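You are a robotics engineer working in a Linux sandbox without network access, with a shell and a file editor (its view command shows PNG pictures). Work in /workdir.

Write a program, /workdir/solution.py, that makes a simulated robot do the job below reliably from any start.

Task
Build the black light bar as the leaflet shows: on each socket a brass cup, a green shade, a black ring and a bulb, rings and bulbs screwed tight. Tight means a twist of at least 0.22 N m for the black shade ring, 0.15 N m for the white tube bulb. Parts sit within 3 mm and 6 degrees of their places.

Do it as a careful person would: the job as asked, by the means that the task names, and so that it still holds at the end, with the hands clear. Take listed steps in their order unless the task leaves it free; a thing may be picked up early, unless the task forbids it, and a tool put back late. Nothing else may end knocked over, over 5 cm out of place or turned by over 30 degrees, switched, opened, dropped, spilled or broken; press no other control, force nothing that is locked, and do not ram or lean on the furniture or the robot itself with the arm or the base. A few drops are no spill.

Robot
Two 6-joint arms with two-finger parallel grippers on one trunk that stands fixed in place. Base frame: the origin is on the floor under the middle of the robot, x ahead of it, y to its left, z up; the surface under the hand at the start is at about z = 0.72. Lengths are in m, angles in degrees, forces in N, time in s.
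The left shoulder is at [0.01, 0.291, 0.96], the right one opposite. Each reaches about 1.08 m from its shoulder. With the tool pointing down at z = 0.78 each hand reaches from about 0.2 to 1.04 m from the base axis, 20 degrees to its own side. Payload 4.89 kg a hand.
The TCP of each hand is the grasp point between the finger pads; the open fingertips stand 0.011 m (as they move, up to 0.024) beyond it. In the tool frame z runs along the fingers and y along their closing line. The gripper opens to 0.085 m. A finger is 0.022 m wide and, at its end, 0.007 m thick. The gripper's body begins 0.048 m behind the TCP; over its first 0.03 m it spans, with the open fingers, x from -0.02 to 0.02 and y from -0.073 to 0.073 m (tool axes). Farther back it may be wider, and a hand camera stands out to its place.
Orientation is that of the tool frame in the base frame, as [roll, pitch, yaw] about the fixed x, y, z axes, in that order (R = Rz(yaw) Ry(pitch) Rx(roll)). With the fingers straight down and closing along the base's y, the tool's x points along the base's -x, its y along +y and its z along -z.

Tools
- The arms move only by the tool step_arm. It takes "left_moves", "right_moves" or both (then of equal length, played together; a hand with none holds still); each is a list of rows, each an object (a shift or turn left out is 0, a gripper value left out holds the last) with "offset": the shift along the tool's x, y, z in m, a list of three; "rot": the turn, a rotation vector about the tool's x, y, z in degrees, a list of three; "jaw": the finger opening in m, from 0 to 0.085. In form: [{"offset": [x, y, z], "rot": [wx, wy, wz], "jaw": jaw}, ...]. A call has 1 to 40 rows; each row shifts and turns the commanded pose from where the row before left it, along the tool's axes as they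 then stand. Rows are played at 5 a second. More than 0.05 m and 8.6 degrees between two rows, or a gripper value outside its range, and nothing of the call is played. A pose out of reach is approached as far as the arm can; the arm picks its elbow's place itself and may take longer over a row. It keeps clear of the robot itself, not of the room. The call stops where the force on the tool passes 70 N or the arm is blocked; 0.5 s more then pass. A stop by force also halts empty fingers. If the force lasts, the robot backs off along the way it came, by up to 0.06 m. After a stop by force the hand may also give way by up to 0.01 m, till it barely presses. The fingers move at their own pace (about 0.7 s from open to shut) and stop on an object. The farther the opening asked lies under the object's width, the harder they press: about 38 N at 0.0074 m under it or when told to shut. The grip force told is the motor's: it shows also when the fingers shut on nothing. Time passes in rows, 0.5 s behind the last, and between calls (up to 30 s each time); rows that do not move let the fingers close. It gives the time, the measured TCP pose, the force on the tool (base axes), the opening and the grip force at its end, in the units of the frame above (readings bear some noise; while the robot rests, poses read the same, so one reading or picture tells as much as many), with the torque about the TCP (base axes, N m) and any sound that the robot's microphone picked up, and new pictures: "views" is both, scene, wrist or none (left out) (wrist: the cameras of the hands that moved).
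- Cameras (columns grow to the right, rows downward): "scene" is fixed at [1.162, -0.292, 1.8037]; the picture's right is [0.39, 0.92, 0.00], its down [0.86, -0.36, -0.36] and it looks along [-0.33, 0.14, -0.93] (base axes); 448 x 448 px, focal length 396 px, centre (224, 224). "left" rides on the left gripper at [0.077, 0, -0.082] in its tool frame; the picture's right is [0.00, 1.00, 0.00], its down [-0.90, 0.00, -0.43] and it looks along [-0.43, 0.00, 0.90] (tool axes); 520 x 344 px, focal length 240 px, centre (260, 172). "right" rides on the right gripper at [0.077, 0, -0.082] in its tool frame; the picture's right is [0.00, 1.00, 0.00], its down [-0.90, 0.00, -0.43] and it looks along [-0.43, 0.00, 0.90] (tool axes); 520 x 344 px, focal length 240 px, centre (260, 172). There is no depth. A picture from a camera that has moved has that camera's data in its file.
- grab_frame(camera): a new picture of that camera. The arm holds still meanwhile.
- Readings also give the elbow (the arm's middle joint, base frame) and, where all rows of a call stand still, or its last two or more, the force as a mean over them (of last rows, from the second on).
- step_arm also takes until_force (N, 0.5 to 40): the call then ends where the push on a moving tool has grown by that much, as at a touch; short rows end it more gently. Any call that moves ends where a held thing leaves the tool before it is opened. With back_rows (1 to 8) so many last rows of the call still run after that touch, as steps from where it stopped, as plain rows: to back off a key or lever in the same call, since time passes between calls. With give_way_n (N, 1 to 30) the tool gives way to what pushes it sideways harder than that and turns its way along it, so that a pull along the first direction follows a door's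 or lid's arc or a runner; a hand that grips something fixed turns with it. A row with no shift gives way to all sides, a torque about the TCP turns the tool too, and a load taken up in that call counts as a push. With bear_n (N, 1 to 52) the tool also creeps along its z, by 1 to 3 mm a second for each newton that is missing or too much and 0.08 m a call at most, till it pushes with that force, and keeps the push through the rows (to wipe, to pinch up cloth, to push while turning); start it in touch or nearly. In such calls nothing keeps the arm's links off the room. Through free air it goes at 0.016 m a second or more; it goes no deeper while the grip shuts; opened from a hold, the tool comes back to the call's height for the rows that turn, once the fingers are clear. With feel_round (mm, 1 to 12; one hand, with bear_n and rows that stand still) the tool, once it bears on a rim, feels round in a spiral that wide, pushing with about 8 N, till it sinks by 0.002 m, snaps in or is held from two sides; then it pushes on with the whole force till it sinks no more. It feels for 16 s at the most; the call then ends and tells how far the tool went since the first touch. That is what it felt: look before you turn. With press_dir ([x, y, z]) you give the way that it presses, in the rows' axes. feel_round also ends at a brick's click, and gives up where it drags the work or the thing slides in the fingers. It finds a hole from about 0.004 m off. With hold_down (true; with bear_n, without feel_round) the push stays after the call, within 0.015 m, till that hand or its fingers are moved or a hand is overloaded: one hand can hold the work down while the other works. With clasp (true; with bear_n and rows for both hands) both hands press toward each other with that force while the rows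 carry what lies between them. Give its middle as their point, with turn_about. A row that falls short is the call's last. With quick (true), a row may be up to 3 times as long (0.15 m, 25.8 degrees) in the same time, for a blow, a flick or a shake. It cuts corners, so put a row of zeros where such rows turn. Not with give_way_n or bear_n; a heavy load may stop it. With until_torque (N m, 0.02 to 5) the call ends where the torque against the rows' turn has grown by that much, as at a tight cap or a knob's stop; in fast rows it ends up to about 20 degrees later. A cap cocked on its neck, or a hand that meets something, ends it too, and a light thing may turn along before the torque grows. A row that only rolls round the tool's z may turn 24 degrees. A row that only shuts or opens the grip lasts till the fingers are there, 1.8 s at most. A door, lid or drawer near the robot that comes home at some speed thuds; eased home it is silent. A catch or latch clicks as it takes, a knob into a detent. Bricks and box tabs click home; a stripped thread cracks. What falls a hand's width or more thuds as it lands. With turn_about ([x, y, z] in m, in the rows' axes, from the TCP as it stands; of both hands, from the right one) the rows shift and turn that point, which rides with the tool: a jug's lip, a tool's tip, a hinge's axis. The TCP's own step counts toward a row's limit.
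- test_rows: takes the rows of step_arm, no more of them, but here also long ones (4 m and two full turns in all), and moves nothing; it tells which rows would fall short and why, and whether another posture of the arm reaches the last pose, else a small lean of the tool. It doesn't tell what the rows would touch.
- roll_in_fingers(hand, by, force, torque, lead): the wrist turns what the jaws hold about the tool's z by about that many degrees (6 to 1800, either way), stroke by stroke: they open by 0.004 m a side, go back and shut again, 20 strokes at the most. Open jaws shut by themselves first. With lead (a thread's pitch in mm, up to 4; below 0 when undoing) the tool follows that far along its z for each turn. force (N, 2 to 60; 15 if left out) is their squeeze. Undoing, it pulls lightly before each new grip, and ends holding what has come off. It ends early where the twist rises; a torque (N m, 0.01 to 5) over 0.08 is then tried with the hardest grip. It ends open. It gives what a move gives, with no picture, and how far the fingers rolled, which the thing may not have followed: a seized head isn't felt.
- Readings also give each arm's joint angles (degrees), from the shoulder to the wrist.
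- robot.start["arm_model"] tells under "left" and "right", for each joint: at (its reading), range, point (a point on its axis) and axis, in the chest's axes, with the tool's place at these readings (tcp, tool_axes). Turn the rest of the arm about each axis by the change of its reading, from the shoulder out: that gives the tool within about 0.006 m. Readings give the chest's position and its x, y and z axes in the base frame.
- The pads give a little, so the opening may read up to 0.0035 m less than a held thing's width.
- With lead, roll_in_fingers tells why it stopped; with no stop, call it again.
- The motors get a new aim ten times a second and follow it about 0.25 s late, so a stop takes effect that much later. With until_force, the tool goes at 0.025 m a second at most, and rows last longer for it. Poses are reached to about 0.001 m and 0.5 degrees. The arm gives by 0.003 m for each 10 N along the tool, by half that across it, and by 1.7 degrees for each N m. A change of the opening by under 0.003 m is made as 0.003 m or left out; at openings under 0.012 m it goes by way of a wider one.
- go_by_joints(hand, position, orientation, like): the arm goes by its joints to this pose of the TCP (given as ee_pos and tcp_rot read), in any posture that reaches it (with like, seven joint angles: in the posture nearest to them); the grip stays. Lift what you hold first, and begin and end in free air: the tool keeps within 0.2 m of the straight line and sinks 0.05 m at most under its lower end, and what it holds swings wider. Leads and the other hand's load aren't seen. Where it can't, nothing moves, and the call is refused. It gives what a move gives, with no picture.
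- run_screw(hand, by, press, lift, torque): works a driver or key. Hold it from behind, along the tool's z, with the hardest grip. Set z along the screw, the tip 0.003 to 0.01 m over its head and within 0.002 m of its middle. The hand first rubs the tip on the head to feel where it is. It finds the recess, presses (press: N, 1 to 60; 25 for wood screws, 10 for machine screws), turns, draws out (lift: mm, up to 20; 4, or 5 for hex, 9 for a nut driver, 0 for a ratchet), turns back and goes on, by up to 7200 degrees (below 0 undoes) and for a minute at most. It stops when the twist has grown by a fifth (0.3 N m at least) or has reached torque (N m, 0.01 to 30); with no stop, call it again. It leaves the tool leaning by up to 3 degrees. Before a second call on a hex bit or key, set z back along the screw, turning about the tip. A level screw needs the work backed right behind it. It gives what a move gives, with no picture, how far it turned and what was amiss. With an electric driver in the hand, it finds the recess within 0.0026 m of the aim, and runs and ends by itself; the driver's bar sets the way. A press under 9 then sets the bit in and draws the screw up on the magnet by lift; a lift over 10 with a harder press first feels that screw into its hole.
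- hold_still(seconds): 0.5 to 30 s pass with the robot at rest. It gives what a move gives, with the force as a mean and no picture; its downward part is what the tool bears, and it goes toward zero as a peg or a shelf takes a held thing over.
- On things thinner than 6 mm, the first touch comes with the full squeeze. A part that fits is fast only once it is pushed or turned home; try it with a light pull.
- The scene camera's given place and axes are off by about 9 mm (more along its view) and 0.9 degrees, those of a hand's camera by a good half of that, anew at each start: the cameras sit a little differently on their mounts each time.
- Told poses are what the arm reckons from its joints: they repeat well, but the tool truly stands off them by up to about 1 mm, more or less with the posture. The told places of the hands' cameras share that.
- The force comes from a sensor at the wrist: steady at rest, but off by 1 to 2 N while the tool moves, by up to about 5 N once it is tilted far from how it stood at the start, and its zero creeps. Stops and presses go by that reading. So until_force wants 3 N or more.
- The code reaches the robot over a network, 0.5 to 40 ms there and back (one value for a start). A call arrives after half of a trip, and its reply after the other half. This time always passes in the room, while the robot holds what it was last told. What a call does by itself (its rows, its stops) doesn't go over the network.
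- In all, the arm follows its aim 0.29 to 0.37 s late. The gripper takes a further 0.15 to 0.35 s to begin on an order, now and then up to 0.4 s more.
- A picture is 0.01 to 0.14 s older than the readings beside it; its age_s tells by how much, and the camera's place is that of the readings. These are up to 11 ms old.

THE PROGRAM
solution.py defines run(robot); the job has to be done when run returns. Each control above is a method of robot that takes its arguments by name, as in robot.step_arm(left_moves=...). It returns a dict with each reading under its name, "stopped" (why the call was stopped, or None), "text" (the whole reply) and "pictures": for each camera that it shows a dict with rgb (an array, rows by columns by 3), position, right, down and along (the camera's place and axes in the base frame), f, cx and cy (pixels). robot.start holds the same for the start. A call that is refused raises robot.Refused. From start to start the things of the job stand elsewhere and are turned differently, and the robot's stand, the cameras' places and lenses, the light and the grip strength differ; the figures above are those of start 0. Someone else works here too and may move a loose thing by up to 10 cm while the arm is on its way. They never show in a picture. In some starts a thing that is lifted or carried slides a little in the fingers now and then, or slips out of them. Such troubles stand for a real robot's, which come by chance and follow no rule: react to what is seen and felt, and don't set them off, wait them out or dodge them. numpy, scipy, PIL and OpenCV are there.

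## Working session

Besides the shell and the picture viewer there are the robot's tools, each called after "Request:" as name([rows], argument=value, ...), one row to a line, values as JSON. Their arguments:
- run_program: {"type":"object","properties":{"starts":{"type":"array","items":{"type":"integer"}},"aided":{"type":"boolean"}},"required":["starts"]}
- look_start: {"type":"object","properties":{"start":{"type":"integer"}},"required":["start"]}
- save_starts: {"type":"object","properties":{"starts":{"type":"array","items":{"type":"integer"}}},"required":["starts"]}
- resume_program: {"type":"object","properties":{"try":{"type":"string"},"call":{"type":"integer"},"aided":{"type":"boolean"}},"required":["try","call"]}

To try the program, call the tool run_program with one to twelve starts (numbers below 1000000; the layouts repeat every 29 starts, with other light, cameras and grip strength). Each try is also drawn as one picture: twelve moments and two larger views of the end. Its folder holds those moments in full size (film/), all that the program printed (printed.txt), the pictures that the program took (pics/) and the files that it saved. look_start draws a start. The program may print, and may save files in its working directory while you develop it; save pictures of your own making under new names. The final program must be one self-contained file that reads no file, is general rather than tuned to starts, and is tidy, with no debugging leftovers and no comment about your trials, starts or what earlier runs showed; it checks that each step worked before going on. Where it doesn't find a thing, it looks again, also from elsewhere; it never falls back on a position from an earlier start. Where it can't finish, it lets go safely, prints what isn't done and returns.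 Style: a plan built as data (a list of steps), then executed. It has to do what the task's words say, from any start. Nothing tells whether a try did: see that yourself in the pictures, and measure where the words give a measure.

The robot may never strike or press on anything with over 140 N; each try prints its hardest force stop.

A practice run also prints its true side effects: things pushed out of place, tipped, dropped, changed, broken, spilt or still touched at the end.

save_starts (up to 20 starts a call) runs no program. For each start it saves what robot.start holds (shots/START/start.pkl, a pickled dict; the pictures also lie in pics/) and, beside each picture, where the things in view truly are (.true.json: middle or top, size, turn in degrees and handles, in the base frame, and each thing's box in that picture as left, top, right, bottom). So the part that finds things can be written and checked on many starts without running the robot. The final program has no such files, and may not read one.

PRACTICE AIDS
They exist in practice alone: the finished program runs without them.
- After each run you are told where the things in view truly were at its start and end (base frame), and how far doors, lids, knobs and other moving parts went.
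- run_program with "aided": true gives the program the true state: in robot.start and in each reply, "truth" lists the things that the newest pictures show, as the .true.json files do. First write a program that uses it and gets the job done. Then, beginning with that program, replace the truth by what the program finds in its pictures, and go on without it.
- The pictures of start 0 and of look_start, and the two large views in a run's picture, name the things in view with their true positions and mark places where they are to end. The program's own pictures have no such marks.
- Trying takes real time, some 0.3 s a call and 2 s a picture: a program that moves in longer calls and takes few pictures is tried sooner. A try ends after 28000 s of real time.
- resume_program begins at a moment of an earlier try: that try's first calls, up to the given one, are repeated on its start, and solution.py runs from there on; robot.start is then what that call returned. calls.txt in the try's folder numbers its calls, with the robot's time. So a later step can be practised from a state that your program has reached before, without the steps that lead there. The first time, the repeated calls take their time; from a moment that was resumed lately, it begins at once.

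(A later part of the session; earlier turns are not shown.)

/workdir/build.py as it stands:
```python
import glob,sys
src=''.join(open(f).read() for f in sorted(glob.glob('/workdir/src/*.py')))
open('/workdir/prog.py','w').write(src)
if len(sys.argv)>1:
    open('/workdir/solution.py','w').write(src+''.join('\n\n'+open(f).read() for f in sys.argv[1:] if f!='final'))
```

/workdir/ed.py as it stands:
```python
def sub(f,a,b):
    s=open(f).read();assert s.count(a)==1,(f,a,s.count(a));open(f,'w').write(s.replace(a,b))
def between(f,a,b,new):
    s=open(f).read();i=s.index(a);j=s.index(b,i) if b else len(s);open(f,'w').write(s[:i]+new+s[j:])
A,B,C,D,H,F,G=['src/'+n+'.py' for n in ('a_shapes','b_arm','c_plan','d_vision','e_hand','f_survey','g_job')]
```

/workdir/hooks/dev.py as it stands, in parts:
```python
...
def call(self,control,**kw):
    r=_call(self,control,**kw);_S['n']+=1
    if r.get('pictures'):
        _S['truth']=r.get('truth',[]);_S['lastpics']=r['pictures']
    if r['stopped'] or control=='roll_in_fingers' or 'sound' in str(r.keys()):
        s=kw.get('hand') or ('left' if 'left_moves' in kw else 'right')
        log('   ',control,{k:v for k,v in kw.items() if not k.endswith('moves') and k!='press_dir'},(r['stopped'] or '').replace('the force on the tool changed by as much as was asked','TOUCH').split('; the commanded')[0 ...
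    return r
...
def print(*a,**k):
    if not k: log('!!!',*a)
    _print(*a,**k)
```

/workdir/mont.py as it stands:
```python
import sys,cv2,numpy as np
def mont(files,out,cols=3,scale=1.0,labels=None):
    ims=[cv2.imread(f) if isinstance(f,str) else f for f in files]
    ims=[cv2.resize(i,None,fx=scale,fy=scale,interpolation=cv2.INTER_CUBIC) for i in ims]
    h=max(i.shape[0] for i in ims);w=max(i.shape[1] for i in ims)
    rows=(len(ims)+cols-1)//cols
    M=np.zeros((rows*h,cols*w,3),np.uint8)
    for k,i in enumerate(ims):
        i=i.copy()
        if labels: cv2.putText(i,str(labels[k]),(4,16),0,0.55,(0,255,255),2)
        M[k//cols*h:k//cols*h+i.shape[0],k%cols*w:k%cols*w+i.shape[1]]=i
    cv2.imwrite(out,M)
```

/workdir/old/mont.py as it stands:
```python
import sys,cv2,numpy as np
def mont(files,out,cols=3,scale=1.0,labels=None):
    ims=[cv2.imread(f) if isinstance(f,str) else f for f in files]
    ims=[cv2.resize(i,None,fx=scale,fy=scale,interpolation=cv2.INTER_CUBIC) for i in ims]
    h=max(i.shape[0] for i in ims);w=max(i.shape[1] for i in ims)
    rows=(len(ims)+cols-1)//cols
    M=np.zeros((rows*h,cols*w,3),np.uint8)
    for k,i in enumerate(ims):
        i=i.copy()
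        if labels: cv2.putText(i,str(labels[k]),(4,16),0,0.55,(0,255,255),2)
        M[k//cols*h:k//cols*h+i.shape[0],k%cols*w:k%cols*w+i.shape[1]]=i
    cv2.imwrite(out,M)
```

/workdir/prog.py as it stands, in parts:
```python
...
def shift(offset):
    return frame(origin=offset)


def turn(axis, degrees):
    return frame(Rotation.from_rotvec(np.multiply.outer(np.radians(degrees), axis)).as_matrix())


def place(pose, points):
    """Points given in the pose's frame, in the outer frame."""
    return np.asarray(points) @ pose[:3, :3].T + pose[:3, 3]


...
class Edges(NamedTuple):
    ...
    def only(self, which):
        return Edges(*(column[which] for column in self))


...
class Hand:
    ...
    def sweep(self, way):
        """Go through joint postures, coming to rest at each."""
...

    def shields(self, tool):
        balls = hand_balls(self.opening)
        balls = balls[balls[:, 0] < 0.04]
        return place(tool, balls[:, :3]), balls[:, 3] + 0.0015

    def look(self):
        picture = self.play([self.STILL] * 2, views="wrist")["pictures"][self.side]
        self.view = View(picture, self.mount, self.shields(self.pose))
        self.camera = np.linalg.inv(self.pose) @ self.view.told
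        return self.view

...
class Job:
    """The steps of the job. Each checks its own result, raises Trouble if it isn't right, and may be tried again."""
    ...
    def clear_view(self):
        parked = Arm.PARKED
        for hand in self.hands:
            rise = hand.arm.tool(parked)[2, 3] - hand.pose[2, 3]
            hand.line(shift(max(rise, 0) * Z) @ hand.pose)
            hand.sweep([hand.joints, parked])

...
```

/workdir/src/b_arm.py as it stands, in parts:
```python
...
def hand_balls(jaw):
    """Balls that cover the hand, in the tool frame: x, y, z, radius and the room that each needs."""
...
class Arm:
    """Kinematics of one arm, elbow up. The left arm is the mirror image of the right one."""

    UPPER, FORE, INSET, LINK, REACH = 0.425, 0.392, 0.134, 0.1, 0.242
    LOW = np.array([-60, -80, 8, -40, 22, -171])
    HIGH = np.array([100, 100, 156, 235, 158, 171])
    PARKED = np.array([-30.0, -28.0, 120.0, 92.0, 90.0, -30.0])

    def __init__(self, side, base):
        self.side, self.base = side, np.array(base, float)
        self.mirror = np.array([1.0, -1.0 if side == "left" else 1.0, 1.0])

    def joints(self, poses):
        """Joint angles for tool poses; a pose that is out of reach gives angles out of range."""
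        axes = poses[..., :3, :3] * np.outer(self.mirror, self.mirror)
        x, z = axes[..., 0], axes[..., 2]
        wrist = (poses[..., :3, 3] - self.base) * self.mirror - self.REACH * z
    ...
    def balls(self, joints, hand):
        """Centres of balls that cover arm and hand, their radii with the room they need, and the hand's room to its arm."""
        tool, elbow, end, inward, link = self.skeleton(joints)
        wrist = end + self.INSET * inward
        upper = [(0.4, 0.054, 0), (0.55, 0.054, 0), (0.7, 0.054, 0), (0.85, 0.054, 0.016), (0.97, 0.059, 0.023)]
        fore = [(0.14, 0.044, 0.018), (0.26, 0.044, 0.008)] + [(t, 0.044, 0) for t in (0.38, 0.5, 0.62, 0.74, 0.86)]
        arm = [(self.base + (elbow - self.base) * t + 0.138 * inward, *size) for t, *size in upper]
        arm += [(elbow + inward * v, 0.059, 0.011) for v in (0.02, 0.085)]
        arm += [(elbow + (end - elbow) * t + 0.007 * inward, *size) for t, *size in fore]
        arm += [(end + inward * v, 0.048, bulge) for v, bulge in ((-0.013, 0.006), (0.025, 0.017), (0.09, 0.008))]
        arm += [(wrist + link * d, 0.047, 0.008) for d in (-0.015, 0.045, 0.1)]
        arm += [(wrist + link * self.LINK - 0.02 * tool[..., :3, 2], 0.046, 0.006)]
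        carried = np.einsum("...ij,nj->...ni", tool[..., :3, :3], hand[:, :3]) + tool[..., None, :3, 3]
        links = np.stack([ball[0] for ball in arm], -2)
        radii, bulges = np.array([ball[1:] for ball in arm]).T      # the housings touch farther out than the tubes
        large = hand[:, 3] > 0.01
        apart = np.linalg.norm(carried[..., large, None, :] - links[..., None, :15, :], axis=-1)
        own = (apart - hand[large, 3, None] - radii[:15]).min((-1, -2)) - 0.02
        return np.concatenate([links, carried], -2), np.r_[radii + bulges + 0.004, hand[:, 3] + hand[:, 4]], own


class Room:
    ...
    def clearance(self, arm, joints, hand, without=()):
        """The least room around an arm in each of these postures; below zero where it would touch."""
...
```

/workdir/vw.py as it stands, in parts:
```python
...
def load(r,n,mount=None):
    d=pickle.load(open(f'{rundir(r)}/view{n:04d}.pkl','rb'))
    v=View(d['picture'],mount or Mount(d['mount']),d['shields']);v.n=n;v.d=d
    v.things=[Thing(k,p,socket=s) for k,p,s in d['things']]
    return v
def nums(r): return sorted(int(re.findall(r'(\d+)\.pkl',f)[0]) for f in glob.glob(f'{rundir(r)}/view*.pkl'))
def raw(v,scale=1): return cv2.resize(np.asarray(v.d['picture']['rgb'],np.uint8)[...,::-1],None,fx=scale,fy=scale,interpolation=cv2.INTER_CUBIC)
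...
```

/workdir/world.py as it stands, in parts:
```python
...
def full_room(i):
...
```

```bash
cd /workdir && python3 - <<'E'
from ed import *
sub(H,'''    def shields(self, tool):
        balls = hand_balls(self.opening)
        balls = balls[balls[:, 0] < 0.04]
        return place(tool, balls[:, :3]), balls[:, 3] + 0.0015
''','''    def shields(self, tool):
        """Balls round what may hide things from the camera: the gripper, its own arm and the other arm."""
        balls = hand_balls(self.opening)
        balls = balls[balls[:, 0] < 0.04]
        own = [column[:Arm.LONG_LINKS] for column in self.arm.balls(self.arm.joints(tool), balls)[:2]]
        pieces = (place(tool, balls[:, :3]), balls[:, 3] + 0.0015), own, self.room.idle[self.side]
        return [np.concatenate(column) for column in zip(*pieces)]
''')
sub(B,'''        apart = np.linalg.norm(carried[..., large, None, :] - links[..., None, :15, :], axis=-1)
        own = (apart - hand[large, 3, None] - radii[:15]).min((-1, -2)) - 0.02
''','''        apart = np.linalg.norm(carried[..., large, None, :] - links[..., None, :self.LONG_LINKS, :], axis=-1)
        own = (apart - hand[large, 3, None] - radii[:self.LONG_LINKS]).min((-1, -2)) - 0.02
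''')
sub(B,'''    PARKED = np.array([-30.0, -28.0, 120.0, 92.0, 90.0, -30.0])
''','''    PARKED = np.array([-30.0, -28.0, 120.0, 92.0, 90.0, -30.0])
    LONG_LINKS = 15     # so many of its balls cover the upper arm and the forearm
''')
sub('hooks/dev.py',"if r['stopped'] or control=='roll_in_fingers' or 'sound' in str(r.keys()):","if r['stopped'] or control=='roll_in_fingers' or 'sound' in str(r.keys()) or 'leant' in str(r.keys()):")
E
cat > hooks/x.py <<'E'
LL=[(0.4,-0.1,0,-20,1.32),(0.5,-0.35,45,-20,1.2),(0.6,-0.35,90,0,1.32),(0.72,-0.35,90,0,1.16),(0.72,-0.25,135,0,1.16),(0.62,-0.14,45,0,1.16)]
def lk(arm,x,y,yaw,pitch,z):
    s=arm.mirror[1];return shift((x,y*s,z))@turn(Z,yaw*s)@turn(Y,180+pitch)
def run(robot):
    job=Job(robot);job.clear_view()
    for hand in job.hands:
        for L in LL:
            hand.sweep([hand.joints,hand.arm.joints(lk(hand.arm,*L))]);hand.look()
        hand.sweep([hand.joints,Arm.PARKED])
E
python3 build.py hooks/dev.py hooks/x.py; python3 - <<'E'
from world import *
exec(open('hooks/x.py').read())
for i in (0,6,25):
  room=full_room(i)
  for arm in room.arms:
    qs=[Arm.PARKED]+[arm.joints(lk(arm,*L)) for L in LL]+[Arm.PARKED]
    if i==0 and arm.side=='left': print(np.round(qs))
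    print(i,arm.side,[round(room.clearance(arm,np.linspace(a,b,30),hand_balls(.085)).min()*1000) for a,b in zip(qs,qs[1:])])
E
```

```text
[[ -30.  -28.  120.   92.   90.  -30.]
 [  32.  -10.   79.   86.  100.   31.]
 [ -19.  -18.  101.   92.   72.  -62.]
 [  -7.   11.   51.   62.   90.  -97.]
 [  -6.   22.   61.   83.   90.  -96.]
 [   3.   25.   56.   82.   90. -132.]
 [  14.   17.   68.   85.   90.  -31.]
 [ -30.  -28.  120.   92.   90.  -30.]]
0 left [30, 30, 30, 30, 30, 30, 30]
0 right [30, 30, 30, 30, 30, 30, 30]
6 left [30, 30, 30, 30, 30, 30, 30]
6 right [30, 30, 30, 30, 30, 30, 30]
25 left [30, 30, 30, 30, 30, 30, 30]
25 right [30, 30, 30, 30, 30, 30, 30]
```

Request:
run_program(starts=[156,164,222,128,143,64,100,103,105,107,110,112], aided=true)

```text
start 156: the program ran to its end; ended at 79 s after 30 calls; force stops 0; side effects: none; picture: runs/036_start156/film.png
truly, at the start (base frame, m): brass socket cup middle [0.504, 0.551, 0.733], turned 90.0 degrees; green enamel shade middle [0.674, 0.265, 0.742], turned -84.0 degrees; brass socket cup middle [0.538, 0.419, 0.733], turned 53.0 degrees; green enamel shade middle [0.643, 0.109, 0.742], turned -86.0 degrees; brass socket cup middle [0.642, 0.451, 0.733], turned -122.0 degrees; green enamel shade middle [0.645, -0.054, 0.742], turned -88.0 degrees; black shade ring middle [0.743, 0.436, 0.728], turned -169.0 degrees; white tube bulb middle [0.414, -0.227, 0.742], turned -23.0 degrees; black shade ring middle [0.383, 0.273, 0.728], turned 122.0 degrees; white tube bulb middle [0.709, -0.256, 0.742], turned 126.0 degrees; black shade ring middle [0.424, 0.381, 0.728], turned -102.0 degrees; white tube bulb middle [0.667, -0.177, 0.775], turned -83.0 degrees; black light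 bar middle [0.5, 0.11, 0.757], turned -90.0 degrees; bulb block middle [0.582, -0.188, 0.732], turned -83.0 degrees; leaflet middle [0.868, 0.131, 0.853], turned -92.0 degrees
truly, at the end (base frame, m): brass socket cup middle [0.504, 0.551, 0.733], turned 90.0 degrees; green enamel shade middle [0.674, 0.265, 0.742], turned -84.0 degrees; brass socket cup middle [0.538, 0.419, 0.733], turned 53.0 degrees; green enamel shade middle [0.643, 0.109, 0.742], turned -86.0 degrees; brass socket cup middle [0.642, 0.451, 0.733], turned -122.0 degrees; green enamel shade middle [0.645, -0.054, 0.742], turned -88.0 degrees; black shade ring middle [0.743, 0.436, 0.728], turned -169.0 degrees; white tube bulb middle [0.414, -0.227, 0.742], turned -23.0 degrees; black shade ring middle [0.383, 0.273, 0.728], turned 122.0 degrees; white tube bulb middle [0.709, -0.256, 0.742], turned 126.0 degrees; black shade ring middle [0.424, 0.381, 0.728], turned -102.0 degrees; white tube bulb middle [0.667, -0.177, 0.775], turned -83.0 degrees; short notched divider middle [0.485, -0.435, 0.748], turned -90.0 degrees; short notched divider middle [0.485, -0.475, 0.748], turned -90.0 degrees; long plain divider middle [0.485, -0.515, 0.748], turned -90.0 degrees; long notched divider middle [0.485, -0.555, 0.748], turned -90.0 degrees

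start 164: the program ran to its end; ended at 78 s after 30 calls; force stops 0; side effects: none; picture: runs/036_start164/film.png
truly, at the start (base frame, m): brass socket cup middle [0.683, 0.441, 0.733], turned -144.0 degrees; green enamel shade middle [0.655, 0.271, 0.742], turned -95.0 degrees; brass socket cup middle [0.563, 0.419, 0.733], turned 75.0 degrees; green enamel shade middle [0.661, 0.104, 0.742], turned -89.0 degrees; brass socket cup middle [0.385, 0.194, 0.733], turned 35.0 degrees; green enamel shade middle [0.646, -0.069, 0.742], turned -89.0 degrees; black shade ring middle [0.511, 0.518, 0.728], turned 63.0 degrees; white tube bulb middle [0.785, -0.242, 0.742], turned -111.0 degrees; black shade ring middle [0.385, 0.322, 0.728], turned 41.0 degrees; white tube bulb middle [0.605, -0.317, 0.742], turned 26.0 degrees; black shade ring middle [0.844, 0.505, 0.728], turned -53.0 degrees; white tube bulb middle [0.44, -0.29, 0.742], turned -148.0 degrees; bulb block middle [0.57, -0.19, 0.732], turned -90.0 degrees; black light bar middle [0.5, 0.11, 0.757], turned -90.0 degrees; leaflet middle [0.847, 0.141, 0.853], turned -91.0 degrees
truly, at the end (base frame, m): brass socket cup middle [0.683, 0.441, 0.733], turned -144.0 degrees; green enamel shade middle [0.655, 0.271, 0.742], turned -95.0 degrees; brass socket cup middle [0.563, 0.419, 0.733], turned 75.0 degrees; green enamel shade middle [0.661, 0.104, 0.742], turned -89.0 degrees; brass socket cup middle [0.385, 0.194, 0.733], turned 35.0 degrees; green enamel shade middle [0.646, -0.069, 0.742], turned -89.0 degrees; black shade ring middle [0.511, 0.518, 0.728], turned 63.0 degrees; white tube bulb middle [0.785, -0.242, 0.742], turned -111.0 degrees; white tube bulb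 middle [0.605, -0.317, 0.742], turned 26.0 degrees; black shade ring middle [0.844, 0.505, 0.728], turned -53.0 degrees; white tube bulb middle [0.44, -0.29, 0.742], turned -148.0 degrees; short notched divider middle [0.485, -0.435, 0.748], turned -90.0 degrees; short notched divider middle [0.485, -0.475, 0.748], turned -90.0 degrees; long plain divider middle [0.485, -0.515, 0.748], turned -90.0 degrees; long notched divider middle [0.485, -0.555, 0.748], turned -90.0 degrees; divider rack middle [0.485, -0.515, 0.73], turned -90.0 degrees

start 222: the program ran to its end; ended at 80 s after 30 calls; force stops 0; side effects: none; picture: runs/036_start222/film.png
truly, at the start (base frame, m): brass socket cup middle [0.683, 0.441, 0.733], turned -144.0 degrees; green enamel shade middle [0.655, 0.271, 0.742], turned -95.0 degrees; brass socket cup middle [0.563, 0.419, 0.733], turned 75.0 degrees; green enamel shade middle [0.661, 0.104, 0.742], turned -89.0 degrees; brass socket cup middle [0.385, 0.194, 0.733], turned 35.0 degrees; green enamel shade middle [0.646, -0.069, 0.742], turned -89.0 degrees; black shade ring middle [0.511, 0.518, 0.728], turned 63.0 degrees; white tube bulb middle [0.785, -0.242, 0.742], turned -111.0 degrees; black shade ring middle [0.385, 0.322, 0.728], turned 41.0 degrees; white tube bulb middle [0.605, -0.317, 0.742], turned 26.0 degrees; black shade ring middle [0.844, 0.505, 0.728], turned -53.0 degrees; white tube bulb middle [0.44, -0.29, 0.742], turned -148.0 degrees; bulb block middle [0.57, -0.19, 0.732], turned -90.0 degrees; black light bar middle [0.5, 0.11, 0.757], turned -90.0 degrees; leaflet middle [0.847, 0.141, 0.853], turned -91.0 degrees
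truly, at the end (base frame, m): brass socket cup middle [0.683, 0.441, 0.733], turned -144.0 degrees; green enamel shade middle [0.655, 0.271, 0.742], turned -95.0 degrees; brass socket cup middle [0.563, 0.419, 0.733], turned 75.0 degrees; green enamel shade middle [0.661, 0.104, 0.742], turned -89.0 degrees; green enamel shade middle [0.646, -0.069, 0.742], turned -89.0 degrees; black shade ring middle [0.511, 0.518, 0.728], turned 63.0 degrees; white tube bulb middle [0.785, -0.242, 0.742], turned -111.0 degrees; white tube bulb middle [0.605, -0.317, 0.742], turned 26.0 degrees; black shade ring middle [0.844, 0.505, 0.728], turned -53.0 degrees; white tube bulb middle [0.44, -0.29, 0.742], turned -148.0 degrees; short notched divider middle [0.485, -0.435, 0.748], turned -90.0 degrees; short notched divider middle [0.485, -0.475, 0.748], turned -90.0 degrees; long plain divider middle [0.485, -0.515, 0.748], turned -90.0 degrees; long notched divider middle [0.485, -0.555, 0.748], turned -90.0 degrees; divider rack middle [0.485, -0.515, 0.73], turned -90.0 degrees; long plain divider middle [0.485, -0.595, 0.748], turned -90.0 degrees

start 128: the program ran to its end; ended at 78 s after 30 calls; force stops 0; side effects: none; picture: runs/036_start128/film.png
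truly, at the start (base frame, m): brass socket cup middle [0.617, 0.534, 0.733], turned -30.0 degrees; green enamel shade middle [0.676, 0.253, 0.742], turned 176.0 degrees; brass socket cup middle [0.427, 0.419, 0.733], turned -97.0 degrees; green enamel shade middle [0.674, 0.097, 0.742], turned -89.0 degrees; brass socket cup middle [0.387, 0.282, 0.733], turned -36.0 degrees; green enamel shade middle [0.643, -0.045, 0.742], turned -90.0 degrees; black shade ring middle [0.721, 0.407, 0.728], turned -113.0 degrees; white tube bulb middle [0.38, 0.029, 0.742], turned 163.0 degrees; black shade ring middle [0.434, 0.503, 0.728], turned 170.0 degrees; white tube bulb middle [0.454, -0.297, 0.742], turned -164.0 degrees; black shade ring middle [0.623, 0.383, 0.728], turned 68.0 degrees; white tube bulb middle [0.793, -0.149, 0.742], turned 128.0 degrees; black light bar middle [0.5, 0.11, 0.757], turned -90.0 degrees; bulb block middle [0.57, -0.19, 0.732], turned -90.0 degrees; leaflet middle [0.863, 0.124, 0.853], turned -91.0 degrees
truly, at the end (base frame, m): brass socket cup middle [0.617, 0.534, 0.733], turned -30.0 degrees; green enamel shade middle [0.676, 0.253, 0.742], turned 176.0 degrees; brass socket cup middle [0.427, 0.419, 0.733], turned -97.0 degrees; green enamel shade middle [0.674, 0.097, 0.742], turned -89.0 degrees; brass socket cup middle [0.387, 0.282, 0.733], turned -36.0 degrees; green enamel shade middle [0.643, -0.045, 0.742], turned -90.0 degrees; black shade ring middle [0.721, 0.407, 0.728], turned -113.0 degrees; white tube bulb middle [0.38, 0.029, 0.742], turned 163.0 degrees; black shade ring middle [0.434, 0.503, 0.728], turned 170.0 degrees; white tube bulb middle [0.454, -0.297, 0.742], turned -164.0 degrees; black shade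 ring middle [0.623, 0.383, 0.728], turned 68.0 degrees; white tube bulb middle [0.793, -0.149, 0.742], turned 128.0 degrees; short notched divider middle [0.485, -0.435, 0.748], turned -90.0 degrees; short notched divider middle [0.485, -0.475, 0.748], turned -90.0 degrees; long plain divider middle [0.485, -0.515, 0.748], turned -90.0 degrees; long notched divider middle [0.485, -0.555, 0.748], turned -90.0 degrees

start 143: the program ran to its end; ended at 75 s after 30 calls; force stops 0; side effects: none; picture: runs/036_start143/film.png
truly, at the start (base frame, m): brass socket cup middle [0.666, 0.442, 0.733], turned 143.0 degrees; green enamel shade middle [0.666, 0.264, 0.742], turned -179.0 degrees; brass socket cup middle [0.384, 0.346, 0.733], turned 177.0 degrees; green enamel shade middle [0.673, 0.109, 0.742], turned -83.0 degrees; brass socket cup middle [0.38, 0.195, 0.733], turned -148.0 degrees; green enamel shade middle [0.685, -0.058, 0.742], turned -92.0 degrees; black shade ring middle [0.598, 0.53, 0.728], turned -7.0 degrees; white tube bulb middle [0.629, -0.264, 0.742], turned 120.0 degrees; black shade ring middle [0.454, 0.515, 0.728], turned 168.0 degrees; white tube bulb middle [0.542, -0.309, 0.742], turned -11.0 degrees; black shade ring middle [0.438, 0.436, 0.728], turned 87.0 degrees; white tube bulb middle [0.411, -0.163, 0.742], turned 122.0 degrees; bulb block middle [0.585, -0.172, 0.732], turned -91.0 degrees; black light bar middle [0.5, 0.11, 0.757], turned -90.0 degrees; leaflet middle [0.872, 0.099, 0.853], turned -87.0 degrees
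truly, at the end (base frame, m): brass socket cup middle [0.666, 0.442, 0.733], turned 143.0 degrees; green enamel shade middle [0.666, 0.264, 0.742], turned -179.0 degrees; brass socket cup middle [0.384, 0.346, 0.733], turned 177.0 degrees; green enamel shade middle [0.673, 0.109, 0.742], turned -83.0 degrees; brass socket cup middle [0.38, 0.195, 0.733], turned -148.0 degrees; green enamel shade middle [0.685, -0.058, 0.742], turned -92.0 degrees; black shade ring middle [0.598, 0.53, 0.728], turned -7.0 degrees; white tube bulb middle [0.629, -0.264, 0.742], turned 120.0 degrees; black shade ring middle [0.454, 0.515, 0.728], turned 168.0 degrees; white tube bulb middle [0.542, -0.309, 0.742], turned -11.0 degrees; black shade ring middle [0.438, 0.436, 0.728], turned 87.0 degrees; white tube bulb middle [0.411, -0.163, 0.742], turned 122.0 degrees; short notched divider middle [0.485, -0.435, 0.748], turned -90.0 degrees; short notched divider middle [0.485, -0.475, 0.748], turned -90.0 degrees; long plain divider middle [0.485, -0.515, 0.748], turned -90.0 degrees; long notched divider middle [0.485, -0.555, 0.748], turned -90.0 degrees

start 64: the program ran to its end; ended at 78 s after 30 calls; force stops 0; side effects: none; picture: runs/036_start64/film.png
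truly, at the start (base frame, m): brass socket cup middle [0.579, 0.45, 0.733], turned -20.0 degrees; green enamel shade middle [0.66, 0.272, 0.742], turned -90.0 degrees; brass socket cup middle [0.45, 0.407, 0.733], turned -23.0 degrees; green enamel shade middle [0.691, 0.128, 0.742], turned -89.0 degrees; brass socket cup middle [0.414, 0.529, 0.733], turned 177.0 degrees; green enamel shade middle [0.657, -0.031, 0.742], turned -163.0 degrees; black shade ring middle [0.581, 0.542, 0.728], turned 57.0 degrees; white tube bulb middle [0.398, 0.025, 0.742], turned 63.0 degrees; black shade ring middle [0.812, 0.357, 0.728], turned 88.0 degrees; white tube bulb middle [0.505, -0.3, 0.742], turned 113.0 degrees; black shade ring middle [0.78, 0.445, 0.728], turned -100.0 degrees; white tube bulb middle [0.395, -0.098, 0.742], turned 8.0 degrees; black light bar middle [0.5, 0.11, 0.757], turned -90.0 degrees; bulb block middle [0.57, -0.19, 0.732], turned -90.0 degrees; leaflet middle [0.87, 0.043, 0.853], turned -90.0 degrees
truly, at the end (base frame, m): brass socket cup middle [0.579, 0.45, 0.733], turned -20.0 degrees; green enamel shade middle [0.66, 0.272, 0.742], turned -90.0 degrees; brass socket cup middle [0.45, 0.407, 0.733], turned -23.0 degrees; green enamel shade middle [0.691, 0.128, 0.742], turned -89.0 degrees; brass socket cup middle [0.414, 0.529, 0.733], turned 177.0 degrees; green enamel shade middle [0.657, -0.031, 0.742], turned -163.0 degrees; black shade ring middle [0.581, 0.542, 0.728], turned 57.0 degrees; white tube bulb middle [0.398, 0.025, 0.742], turned 63.0 degrees; black shade ring middle [0.812, 0.357, 0.728], turned 88.0 degrees; white tube bulb middle [0.505, -0.3, 0.742], turned 113.0 degrees; black shade ring middle [0.78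, 0.445, 0.728], turned -100.0 degrees; white tube bulb middle [0.395, -0.098, 0.742], turned 8.0 degrees; short notched divider middle [0.485, -0.435, 0.748], turned -90.0 degrees; short notched divider middle [0.485, -0.475, 0.748], turned -90.0 degrees; long plain divider middle [0.485, -0.515, 0.748], turned -90.0 degrees; long notched divider middle [0.485, -0.555, 0.748], turned -90.0 degrees

start 100: the program ran to its end; ended at 80 s after 30 calls; force stops 0; side effects: none; picture: runs/036_start100/film.png
truly, at the start (base frame, m): brass socket cup middle [0.749, -0.609, 0.733], turned 81.0 degrees; green enamel shade middle [0.681, -0.377, 0.742], turned 16.0 degrees; brass socket cup middle [0.956, -0.601, 0.733], turned 172.0 degrees; green enamel shade middle [0.696, -0.206, 0.742], turned -10.0 degrees; brass socket cup middle [0.961, -0.503, 0.733], turned -115.0 degrees; green enamel shade middle [0.703, -0.049, 0.742], turned 87.0 degrees; black shade ring middle [0.664, -0.573, 0.728], turned 99.0 degrees; white tube bulb middle [0.924, 0.194, 0.742], turned 170.0 degrees; black shade ring middle [0.844, -0.492, 0.728], turned -21.0 degrees; white tube bulb middle [0.525, 0.104, 0.742], turned -153.0 degrees; black shade ring middle [0.861, -0.581, 0.728], turned 92.0 degrees; white tube bulb middle [0.794, 0.181, 0.742], turned -56.0 degrees; leaflet middle [0.479, -0.237, 0.853], turned 90.0 degrees; bulb block middle [0.78, 0.09, 0.732], turned 90.0 degrees
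truly, at the end (base frame, m): brass socket cup middle [0.749, -0.609, 0.733], turned 81.0 degrees; green enamel shade middle [0.681, -0.377, 0.742], turned 16.0 degrees; brass socket cup middle [0.956, -0.601, 0.733], turned 172.0 degrees; green enamel shade middle [0.696, -0.206, 0.742], turned -10.0 degrees; brass socket cup middle [0.961, -0.503, 0.733], turned -115.0 degrees; green enamel shade middle [0.703, -0.049, 0.742], turned 87.0 degrees; black shade ring middle [0.664, -0.573, 0.728], turned 99.0 degrees; white tube bulb middle [0.924, 0.194, 0.742], turned 170.0 degrees; black shade ring middle [0.844, -0.492, 0.728], turned -21.0 degrees; white tube bulb middle [0.525, 0.104, 0.742], turned -153.0 degrees; black shade ring middle [0.861, -0.581, 0.728], turned 92.0 degrees; white tube bulb middle [0.794, 0.181, 0.742], turned -56.0 degrees; leaflet middle [0.479, -0.237, 0.853], turned 90.0 degrees; walnut cup peg middle [0.666, 0.415, 0.759], turned 90.0 degrees; walnut cup peg middle [0.666, 0.36, 0.759], turned 90.0 degrees

start 103: the program ran to its end; ended at 77 s after 30 calls; force stops 0; side effects: none; picture: runs/036_start103/film.png
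truly, at the start (base frame, m): brass socket cup middle [0.772, -0.418, 0.733], turned 93.0 degrees; green enamel shade middle [0.64, -0.263, 0.742], turned 90.0 degrees; brass socket cup middle [0.555, -0.497, 0.733], turned -41.0 degrees; green enamel shade middle [0.661, -0.117, 0.742], turned 93.0 degrees; brass socket cup middle [0.87, -0.544, 0.733], turned -9.0 degrees; green enamel shade middle [0.631, 0.074, 0.742], turned 93.0 degrees; black shade ring middle [0.861, -0.382, 0.728], turned -33.0 degrees; white tube bulb middle [0.544, 0.231, 0.742], turned -57.0 degrees; black shade ring middle [0.763, -0.528, 0.728], turned 125.0 degrees; white tube bulb middle [0.91, -0.063, 0.742], turned 89.0 degrees; black shade ring middle [0.578, -0.393, 0.728], turned 178.0 degrees; white tube bulb middle [0.716, 0.305, 0.742], turned 95.0 degrees; leaflet middle [0.432, -0.127, 0.853], turned 85.0 degrees; bulb block middle [0.73, 0.19, 0.732], turned 90.0 degrees; black light bar middle [0.8, -0.11, 0.757], turned 90.0 degrees; walnut cup peg middle [0.616, 0.46, 0.759], turned 90.0 degrees
truly, at the end (base frame, m): brass socket cup middle [0.772, -0.418, 0.733], turned 93.0 degrees; green enamel shade middle [0.64, -0.263, 0.742], turned 90.0 degrees; brass socket cup middle [0.555, -0.497, 0.733], turned -41.0 degrees; green enamel shade middle [0.661, -0.117, 0.742], turned 93.0 degrees; brass socket cup middle [0.87, -0.544, 0.733], turned -9.0 degrees; green enamel shade middle [0.631, 0.074, 0.742], turned 93.0 degrees; black shade ring middle [0.861, -0.382, 0.728], turned -33.0 degrees; white tube bulb middle [0.544, 0.231, 0.742], turned -57.0 degrees; black shade ring middle [0.763, -0.528, 0.728], turned 125.0 degrees; white tube bulb middle [0.91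, -0.063, 0.742], turned 89.0 degrees; black shade ring middle [0.578, -0.393, 0.728], turned 178.0 degrees; white tube bulb middle [0.716, 0.305, 0.742], turned 95.0 degrees; walnut cup peg middle [0.616, 0.46, 0.759], turned 90.0 degrees; walnut cup peg middle [0.664, 0.46, 0.759], turned 90.0 degrees; leaflet middle [0.432, -0.127, 0.853], turned 85.0 degrees; peg block middle [0.64, 0.515, 0.728], turned 90.0 degrees

start 105: the program ran to its end; ended at 78 s after 30 calls; force stops 0; side effects: none; picture: runs/036_start105/film.png
truly, at the start (base frame, m): brass socket cup middle [0.714, -0.428, 0.733], turned 98.0 degrees; green enamel shade middle [0.716, -0.313, 0.742], turned 92.0 degrees; brass socket cup middle [0.911, -0.594, 0.733], turned -157.0 degrees; green enamel shade middle [0.695, -0.165, 0.742], turned 89.0 degrees; brass socket cup middle [0.794, -0.438, 0.733], turned -97.0 degrees; green enamel shade middle [0.706, -0.015, 0.742], turned 176.0 degrees; black shade ring middle [0.537, -0.511, 0.728], turned 7.0 degrees; white tube bulb middle [0.543, 0.132, 0.742], turned -12.0 degrees; black shade ring middle [0.809, -0.537, 0.728], turned -105.0 degrees; white tube bulb middle [0.596, 0.136, 0.742], turned 175.0 degrees; black shade ring middle [0.971, -0.354, 0.728], turned 60.0 degrees; white tube bulb middle [0.828, 0.289, 0.742], turned 105.0 degrees; leaflet middle [0.488, -0.242, 0.853], turned 97.0 degrees; bulb block middle [0.78, 0.14, 0.732], turned 90.0 degrees
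truly, at the end (base frame, m): brass socket cup middle [0.714, -0.428, 0.733], turned 98.0 degrees; green enamel shade middle [0.716, -0.313, 0.742], turned 92.0 degrees; brass socket cup middle [0.911, -0.594, 0.733], turned -157.0 degrees; green enamel shade middle [0.695, -0.165, 0.742], turned 89.0 degrees; brass socket cup middle [0.794, -0.438, 0.733], turned -97.0 degrees; green enamel shade middle [0.706, -0.015, 0.742], turned 176.0 degrees; black shade ring middle [0.537, -0.511, 0.728], turned 7.0 degrees; white tube bulb middle [0.543, 0.132, 0.742], turned -12.0 degrees; black shade ring middle [0.809, -0.537, 0.728], turned -105.0 degrees; white tube bulb middle [0.596, 0.136, 0.742], turned 175.0 degrees; black shade ring middle [0.971, -0.354, 0.728], turned 60.0 degrees; white tube bulb middle [0.828, 0.289, 0.742], turned 105.0 degrees; leaflet middle [0.488, -0.242, 0.853], turned 97.0 degrees; walnut cup peg middle [0.666, 0.465, 0.759], turned 90.0 degrees; walnut cup peg middle [0.666, 0.41, 0.759], turned 90.0 degrees; leaflet middle [0.491, 0.78, 0.853], turned 90.0 degrees

start 107: the program ran to its end; ended at 80 s after 30 calls; force stops 0; side effects: none; picture: runs/036_start107/film.png
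truly, at the start (base frame, m): brass socket cup middle [0.708, -0.373, 0.733], turned -63.0 degrees; green enamel shade middle [0.765, -0.252, 0.742], turned 90.0 degrees; brass socket cup middle [0.85, -0.396, 0.733], turned -5.0 degrees; green enamel shade middle [0.757, -0.11, 0.742], turned 90.0 degrees; brass socket cup middle [1.008, -0.381, 0.733], turned 92.0 degrees; green enamel shade middle [0.738, 0.057, 0.742], turned 75.0 degrees; black shade ring middle [0.672, -0.486, 0.728], turned -156.0 degrees; white tube bulb middle [1.001, 0.175, 0.742], turned -130.0 degrees; black shade ring middle [0.819, -0.477, 0.728], turned -110.0 degrees; white tube bulb middle [0.793, 0.281, 0.742], turned -82.0 degrees; black shade ring middle [0.977, -0.503, 0.728], turned -4.0 degrees; white tube bulb middle [0.945, 0.271, 0.742], turned -63.0 degrees; leaflet middle [0.54, -0.163, 0.853], turned 93.0 degrees; bulb block middle [0.83, 0.19, 0.732], turned 90.0 degrees
truly, at the end (base frame, m): brass socket cup middle [0.708, -0.373, 0.733], turned -63.0 degrees; green enamel shade middle [0.765, -0.252, 0.742], turned 90.0 degrees; brass socket cup middle [0.85, -0.396, 0.733], turned -5.0 degrees; green enamel shade middle [0.757, -0.11, 0.742], turned 90.0 degrees; brass socket cup middle [1.008, -0.381, 0.733], turned 92.0 degrees; green enamel shade middle [0.738, 0.057, 0.742], turned 75.0 degrees; black shade ring middle [0.672, -0.486, 0.728], turned -156.0 degrees; white tube bulb middle [1.001, 0.175, 0.742], turned -130.0 degrees; black shade ring middle [0.819, -0.477, 0.728], turned -110.0 degrees; white tube bulb middle [0.793, 0.281, 0.742], turned -82.0 degrees; black shade ring middle [0.977, -0.503, 0.728], turned -4.0 degrees; white tube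 bulb middle [0.945, 0.271, 0.742], turned -63.0 degrees; leaflet middle [0.54, -0.163, 0.853], turned 93.0 degrees

start 110: the program ran to its end; ended at 77 s after 30 calls; force stops 0; side effects: none; picture: runs/036_start110/film.png
truly, at the start (base frame, m): brass socket cup middle [0.663, -0.411, 0.733], turned 74.0 degrees; green enamel shade middle [0.657, -0.265, 0.742], turned 90.0 degrees; brass socket cup middle [0.594, -0.528, 0.733], turned -104.0 degrees; green enamel shade middle [0.652, -0.106, 0.742], turned 90.0 degrees; brass socket cup middle [0.8, -0.417, 0.733], turned -148.0 degrees; green enamel shade middle [0.657, 0.045, 0.742], turned 90.0 degrees; black shade ring middle [0.896, -0.397, 0.728], turned 122.0 degrees; white tube bulb middle [0.889, 0.27, 0.742], turned 180.0 degrees; black shade ring middle [0.912, -0.187, 0.728], turned -117.0 degrees; white tube bulb middle [0.796, 0.311, 0.742], turned 51.0 degrees; black shade ring middle [0.888, -0.558, 0.728], turned -6.0 degrees; white tube bulb middle [0.59, 0.195, 0.775], turned 78.0 degrees; bulb block middle [0.673, 0.178, 0.732], turned 78.0 degrees; leaflet middle [0.43, -0.207, 0.853], turned 91.0 degrees; black light bar middle [0.8, -0.11, 0.757], turned 90.0 degrees; walnut cup peg middle [0.616, 0.46, 0.759], turned 90.0 degrees
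truly, at the end (base frame, m): brass socket cup middle [0.663, -0.411, 0.733], turned 74.0 degrees; green enamel shade middle [0.657, -0.265, 0.742], turned 90.0 degrees; brass socket cup middle [0.594, -0.528, 0.733], turned -104.0 degrees; green enamel shade middle [0.652, -0.106, 0.742], turned 90.0 degrees; brass socket cup middle [0.8, -0.417, 0.733], turned -148.0 degrees; green enamel shade middle [0.657, 0.045, 0.742], turned 90.0 degrees; black shade ring middle [0.896, -0.397, 0.728], turned 122.0 degrees; white tube bulb middle [0.889, 0.27, 0.742], turned 180.0 degrees; black shade ring middle [0.912, -0.187, 0.728], turned -117.0 degrees; white tube bulb middle [0.796, 0.311, 0.742], turned 51.0 degrees; black shade ring middle [0.888, -0.558, 0.728], turned -6.0 degrees; white tube bulb middle [0.59, 0.195, 0.775], turned 78.0 degrees; leaflet middle [0.43, -0.207, 0.853], turned 91.0 degrees; walnut cup peg middle [0.616, 0.46, 0.759], turned 90.0 degrees; walnut cup peg middle [0.616, 0.515, 0.759], turned 90.0 degrees; walnut cup peg middle [0.616, 0.57, 0.759], turned 90.0 degrees

start 112: the program ran to its end; ended at 78 s after 30 calls; force stops 0; side effects: none; picture: runs/036_start112/film.png
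truly, at the start (base frame, m): brass socket cup middle [0.644, -0.479, 0.733], turned 55.0 degrees; green enamel shade middle [0.68, -0.318, 0.742], turned 84.0 degrees; brass socket cup middle [0.727, -0.436, 0.733], turned -177.0 degrees; green enamel shade middle [0.692, -0.159, 0.742], turned 77.0 degrees; brass socket cup middle [0.954, -0.31, 0.733], turned -154.0 degrees; green enamel shade middle [0.692, 0.015, 0.742], turned 179.0 degrees; black shade ring middle [0.841, -0.563, 0.728], turned 81.0 degrees; white tube bulb middle [0.946, 0.189, 0.742], turned -2.0 degrees; black shade ring middle [0.949, -0.408, 0.728], turned 6.0 degrees; white tube bulb middle [0.96, -0.009, 0.742], turned -105.0 degrees; black shade ring middle [0.838, -0.427, 0.728], turned -150.0 degrees; white tube bulb middle [0.819, 0.268, 0.742], turned 97.0 degrees; leaflet middle [0.482, -0.206, 0.853], turned 88.0 degrees; bulb block middle [0.78, 0.14, 0.732], turned 90.0 degrees
truly, at the end (base frame, m): brass socket cup middle [0.644, -0.479, 0.733], turned 55.0 degrees; green enamel shade middle [0.68, -0.318, 0.742], turned 84.0 degrees; brass socket cup middle [0.727, -0.436, 0.733], turned -177.0 degrees; green enamel shade middle [0.692, -0.159, 0.742], turned 77.0 degrees; brass socket cup middle [0.954, -0.31, 0.733], turned -154.0 degrees; green enamel shade middle [0.692, 0.015, 0.742], turned 179.0 degrees; black shade ring middle [0.841, -0.563, 0.728], turned 81.0 degrees; white tube bulb middle [0.946, 0.189, 0.742], turned -2.0 degrees; black shade ring middle [0.949, -0.408, 0.728], turned 6.0 degrees; white tube bulb middle [0.96, -0.009, 0.742], turned -105.0 degrees; black shade ring middle [0.838, -0.427, 0.728], turned -150.0 degrees; white tube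 bulb middle [0.819, 0.268, 0.742], turned 97.0 degrees; leaflet middle [0.482, -0.206, 0.853], turned 88.0 degrees; walnut cup peg middle [0.666, 0.41, 0.759], turned 90.0 degrees
```

```bash
cd /workdir
cp hooks/x.py hooks/x_look.py; python3 - <<'E'
from vw import *
ims=[];labs=[]
for r in ('36_164','36_100'):
    ns=nums(r)
    for k in (0,1,2,3,4,5,6,7,8,9,10,11)[::1]:
        if r=='36_164' and k<6 or r=='36_100' and k>=6: ims.append(raw(load(r,ns[k])));labs.append(f'{r} {k}')
mont(ims,'v/a.png',3,labels=labs)
E
```

```text
(no output)
```

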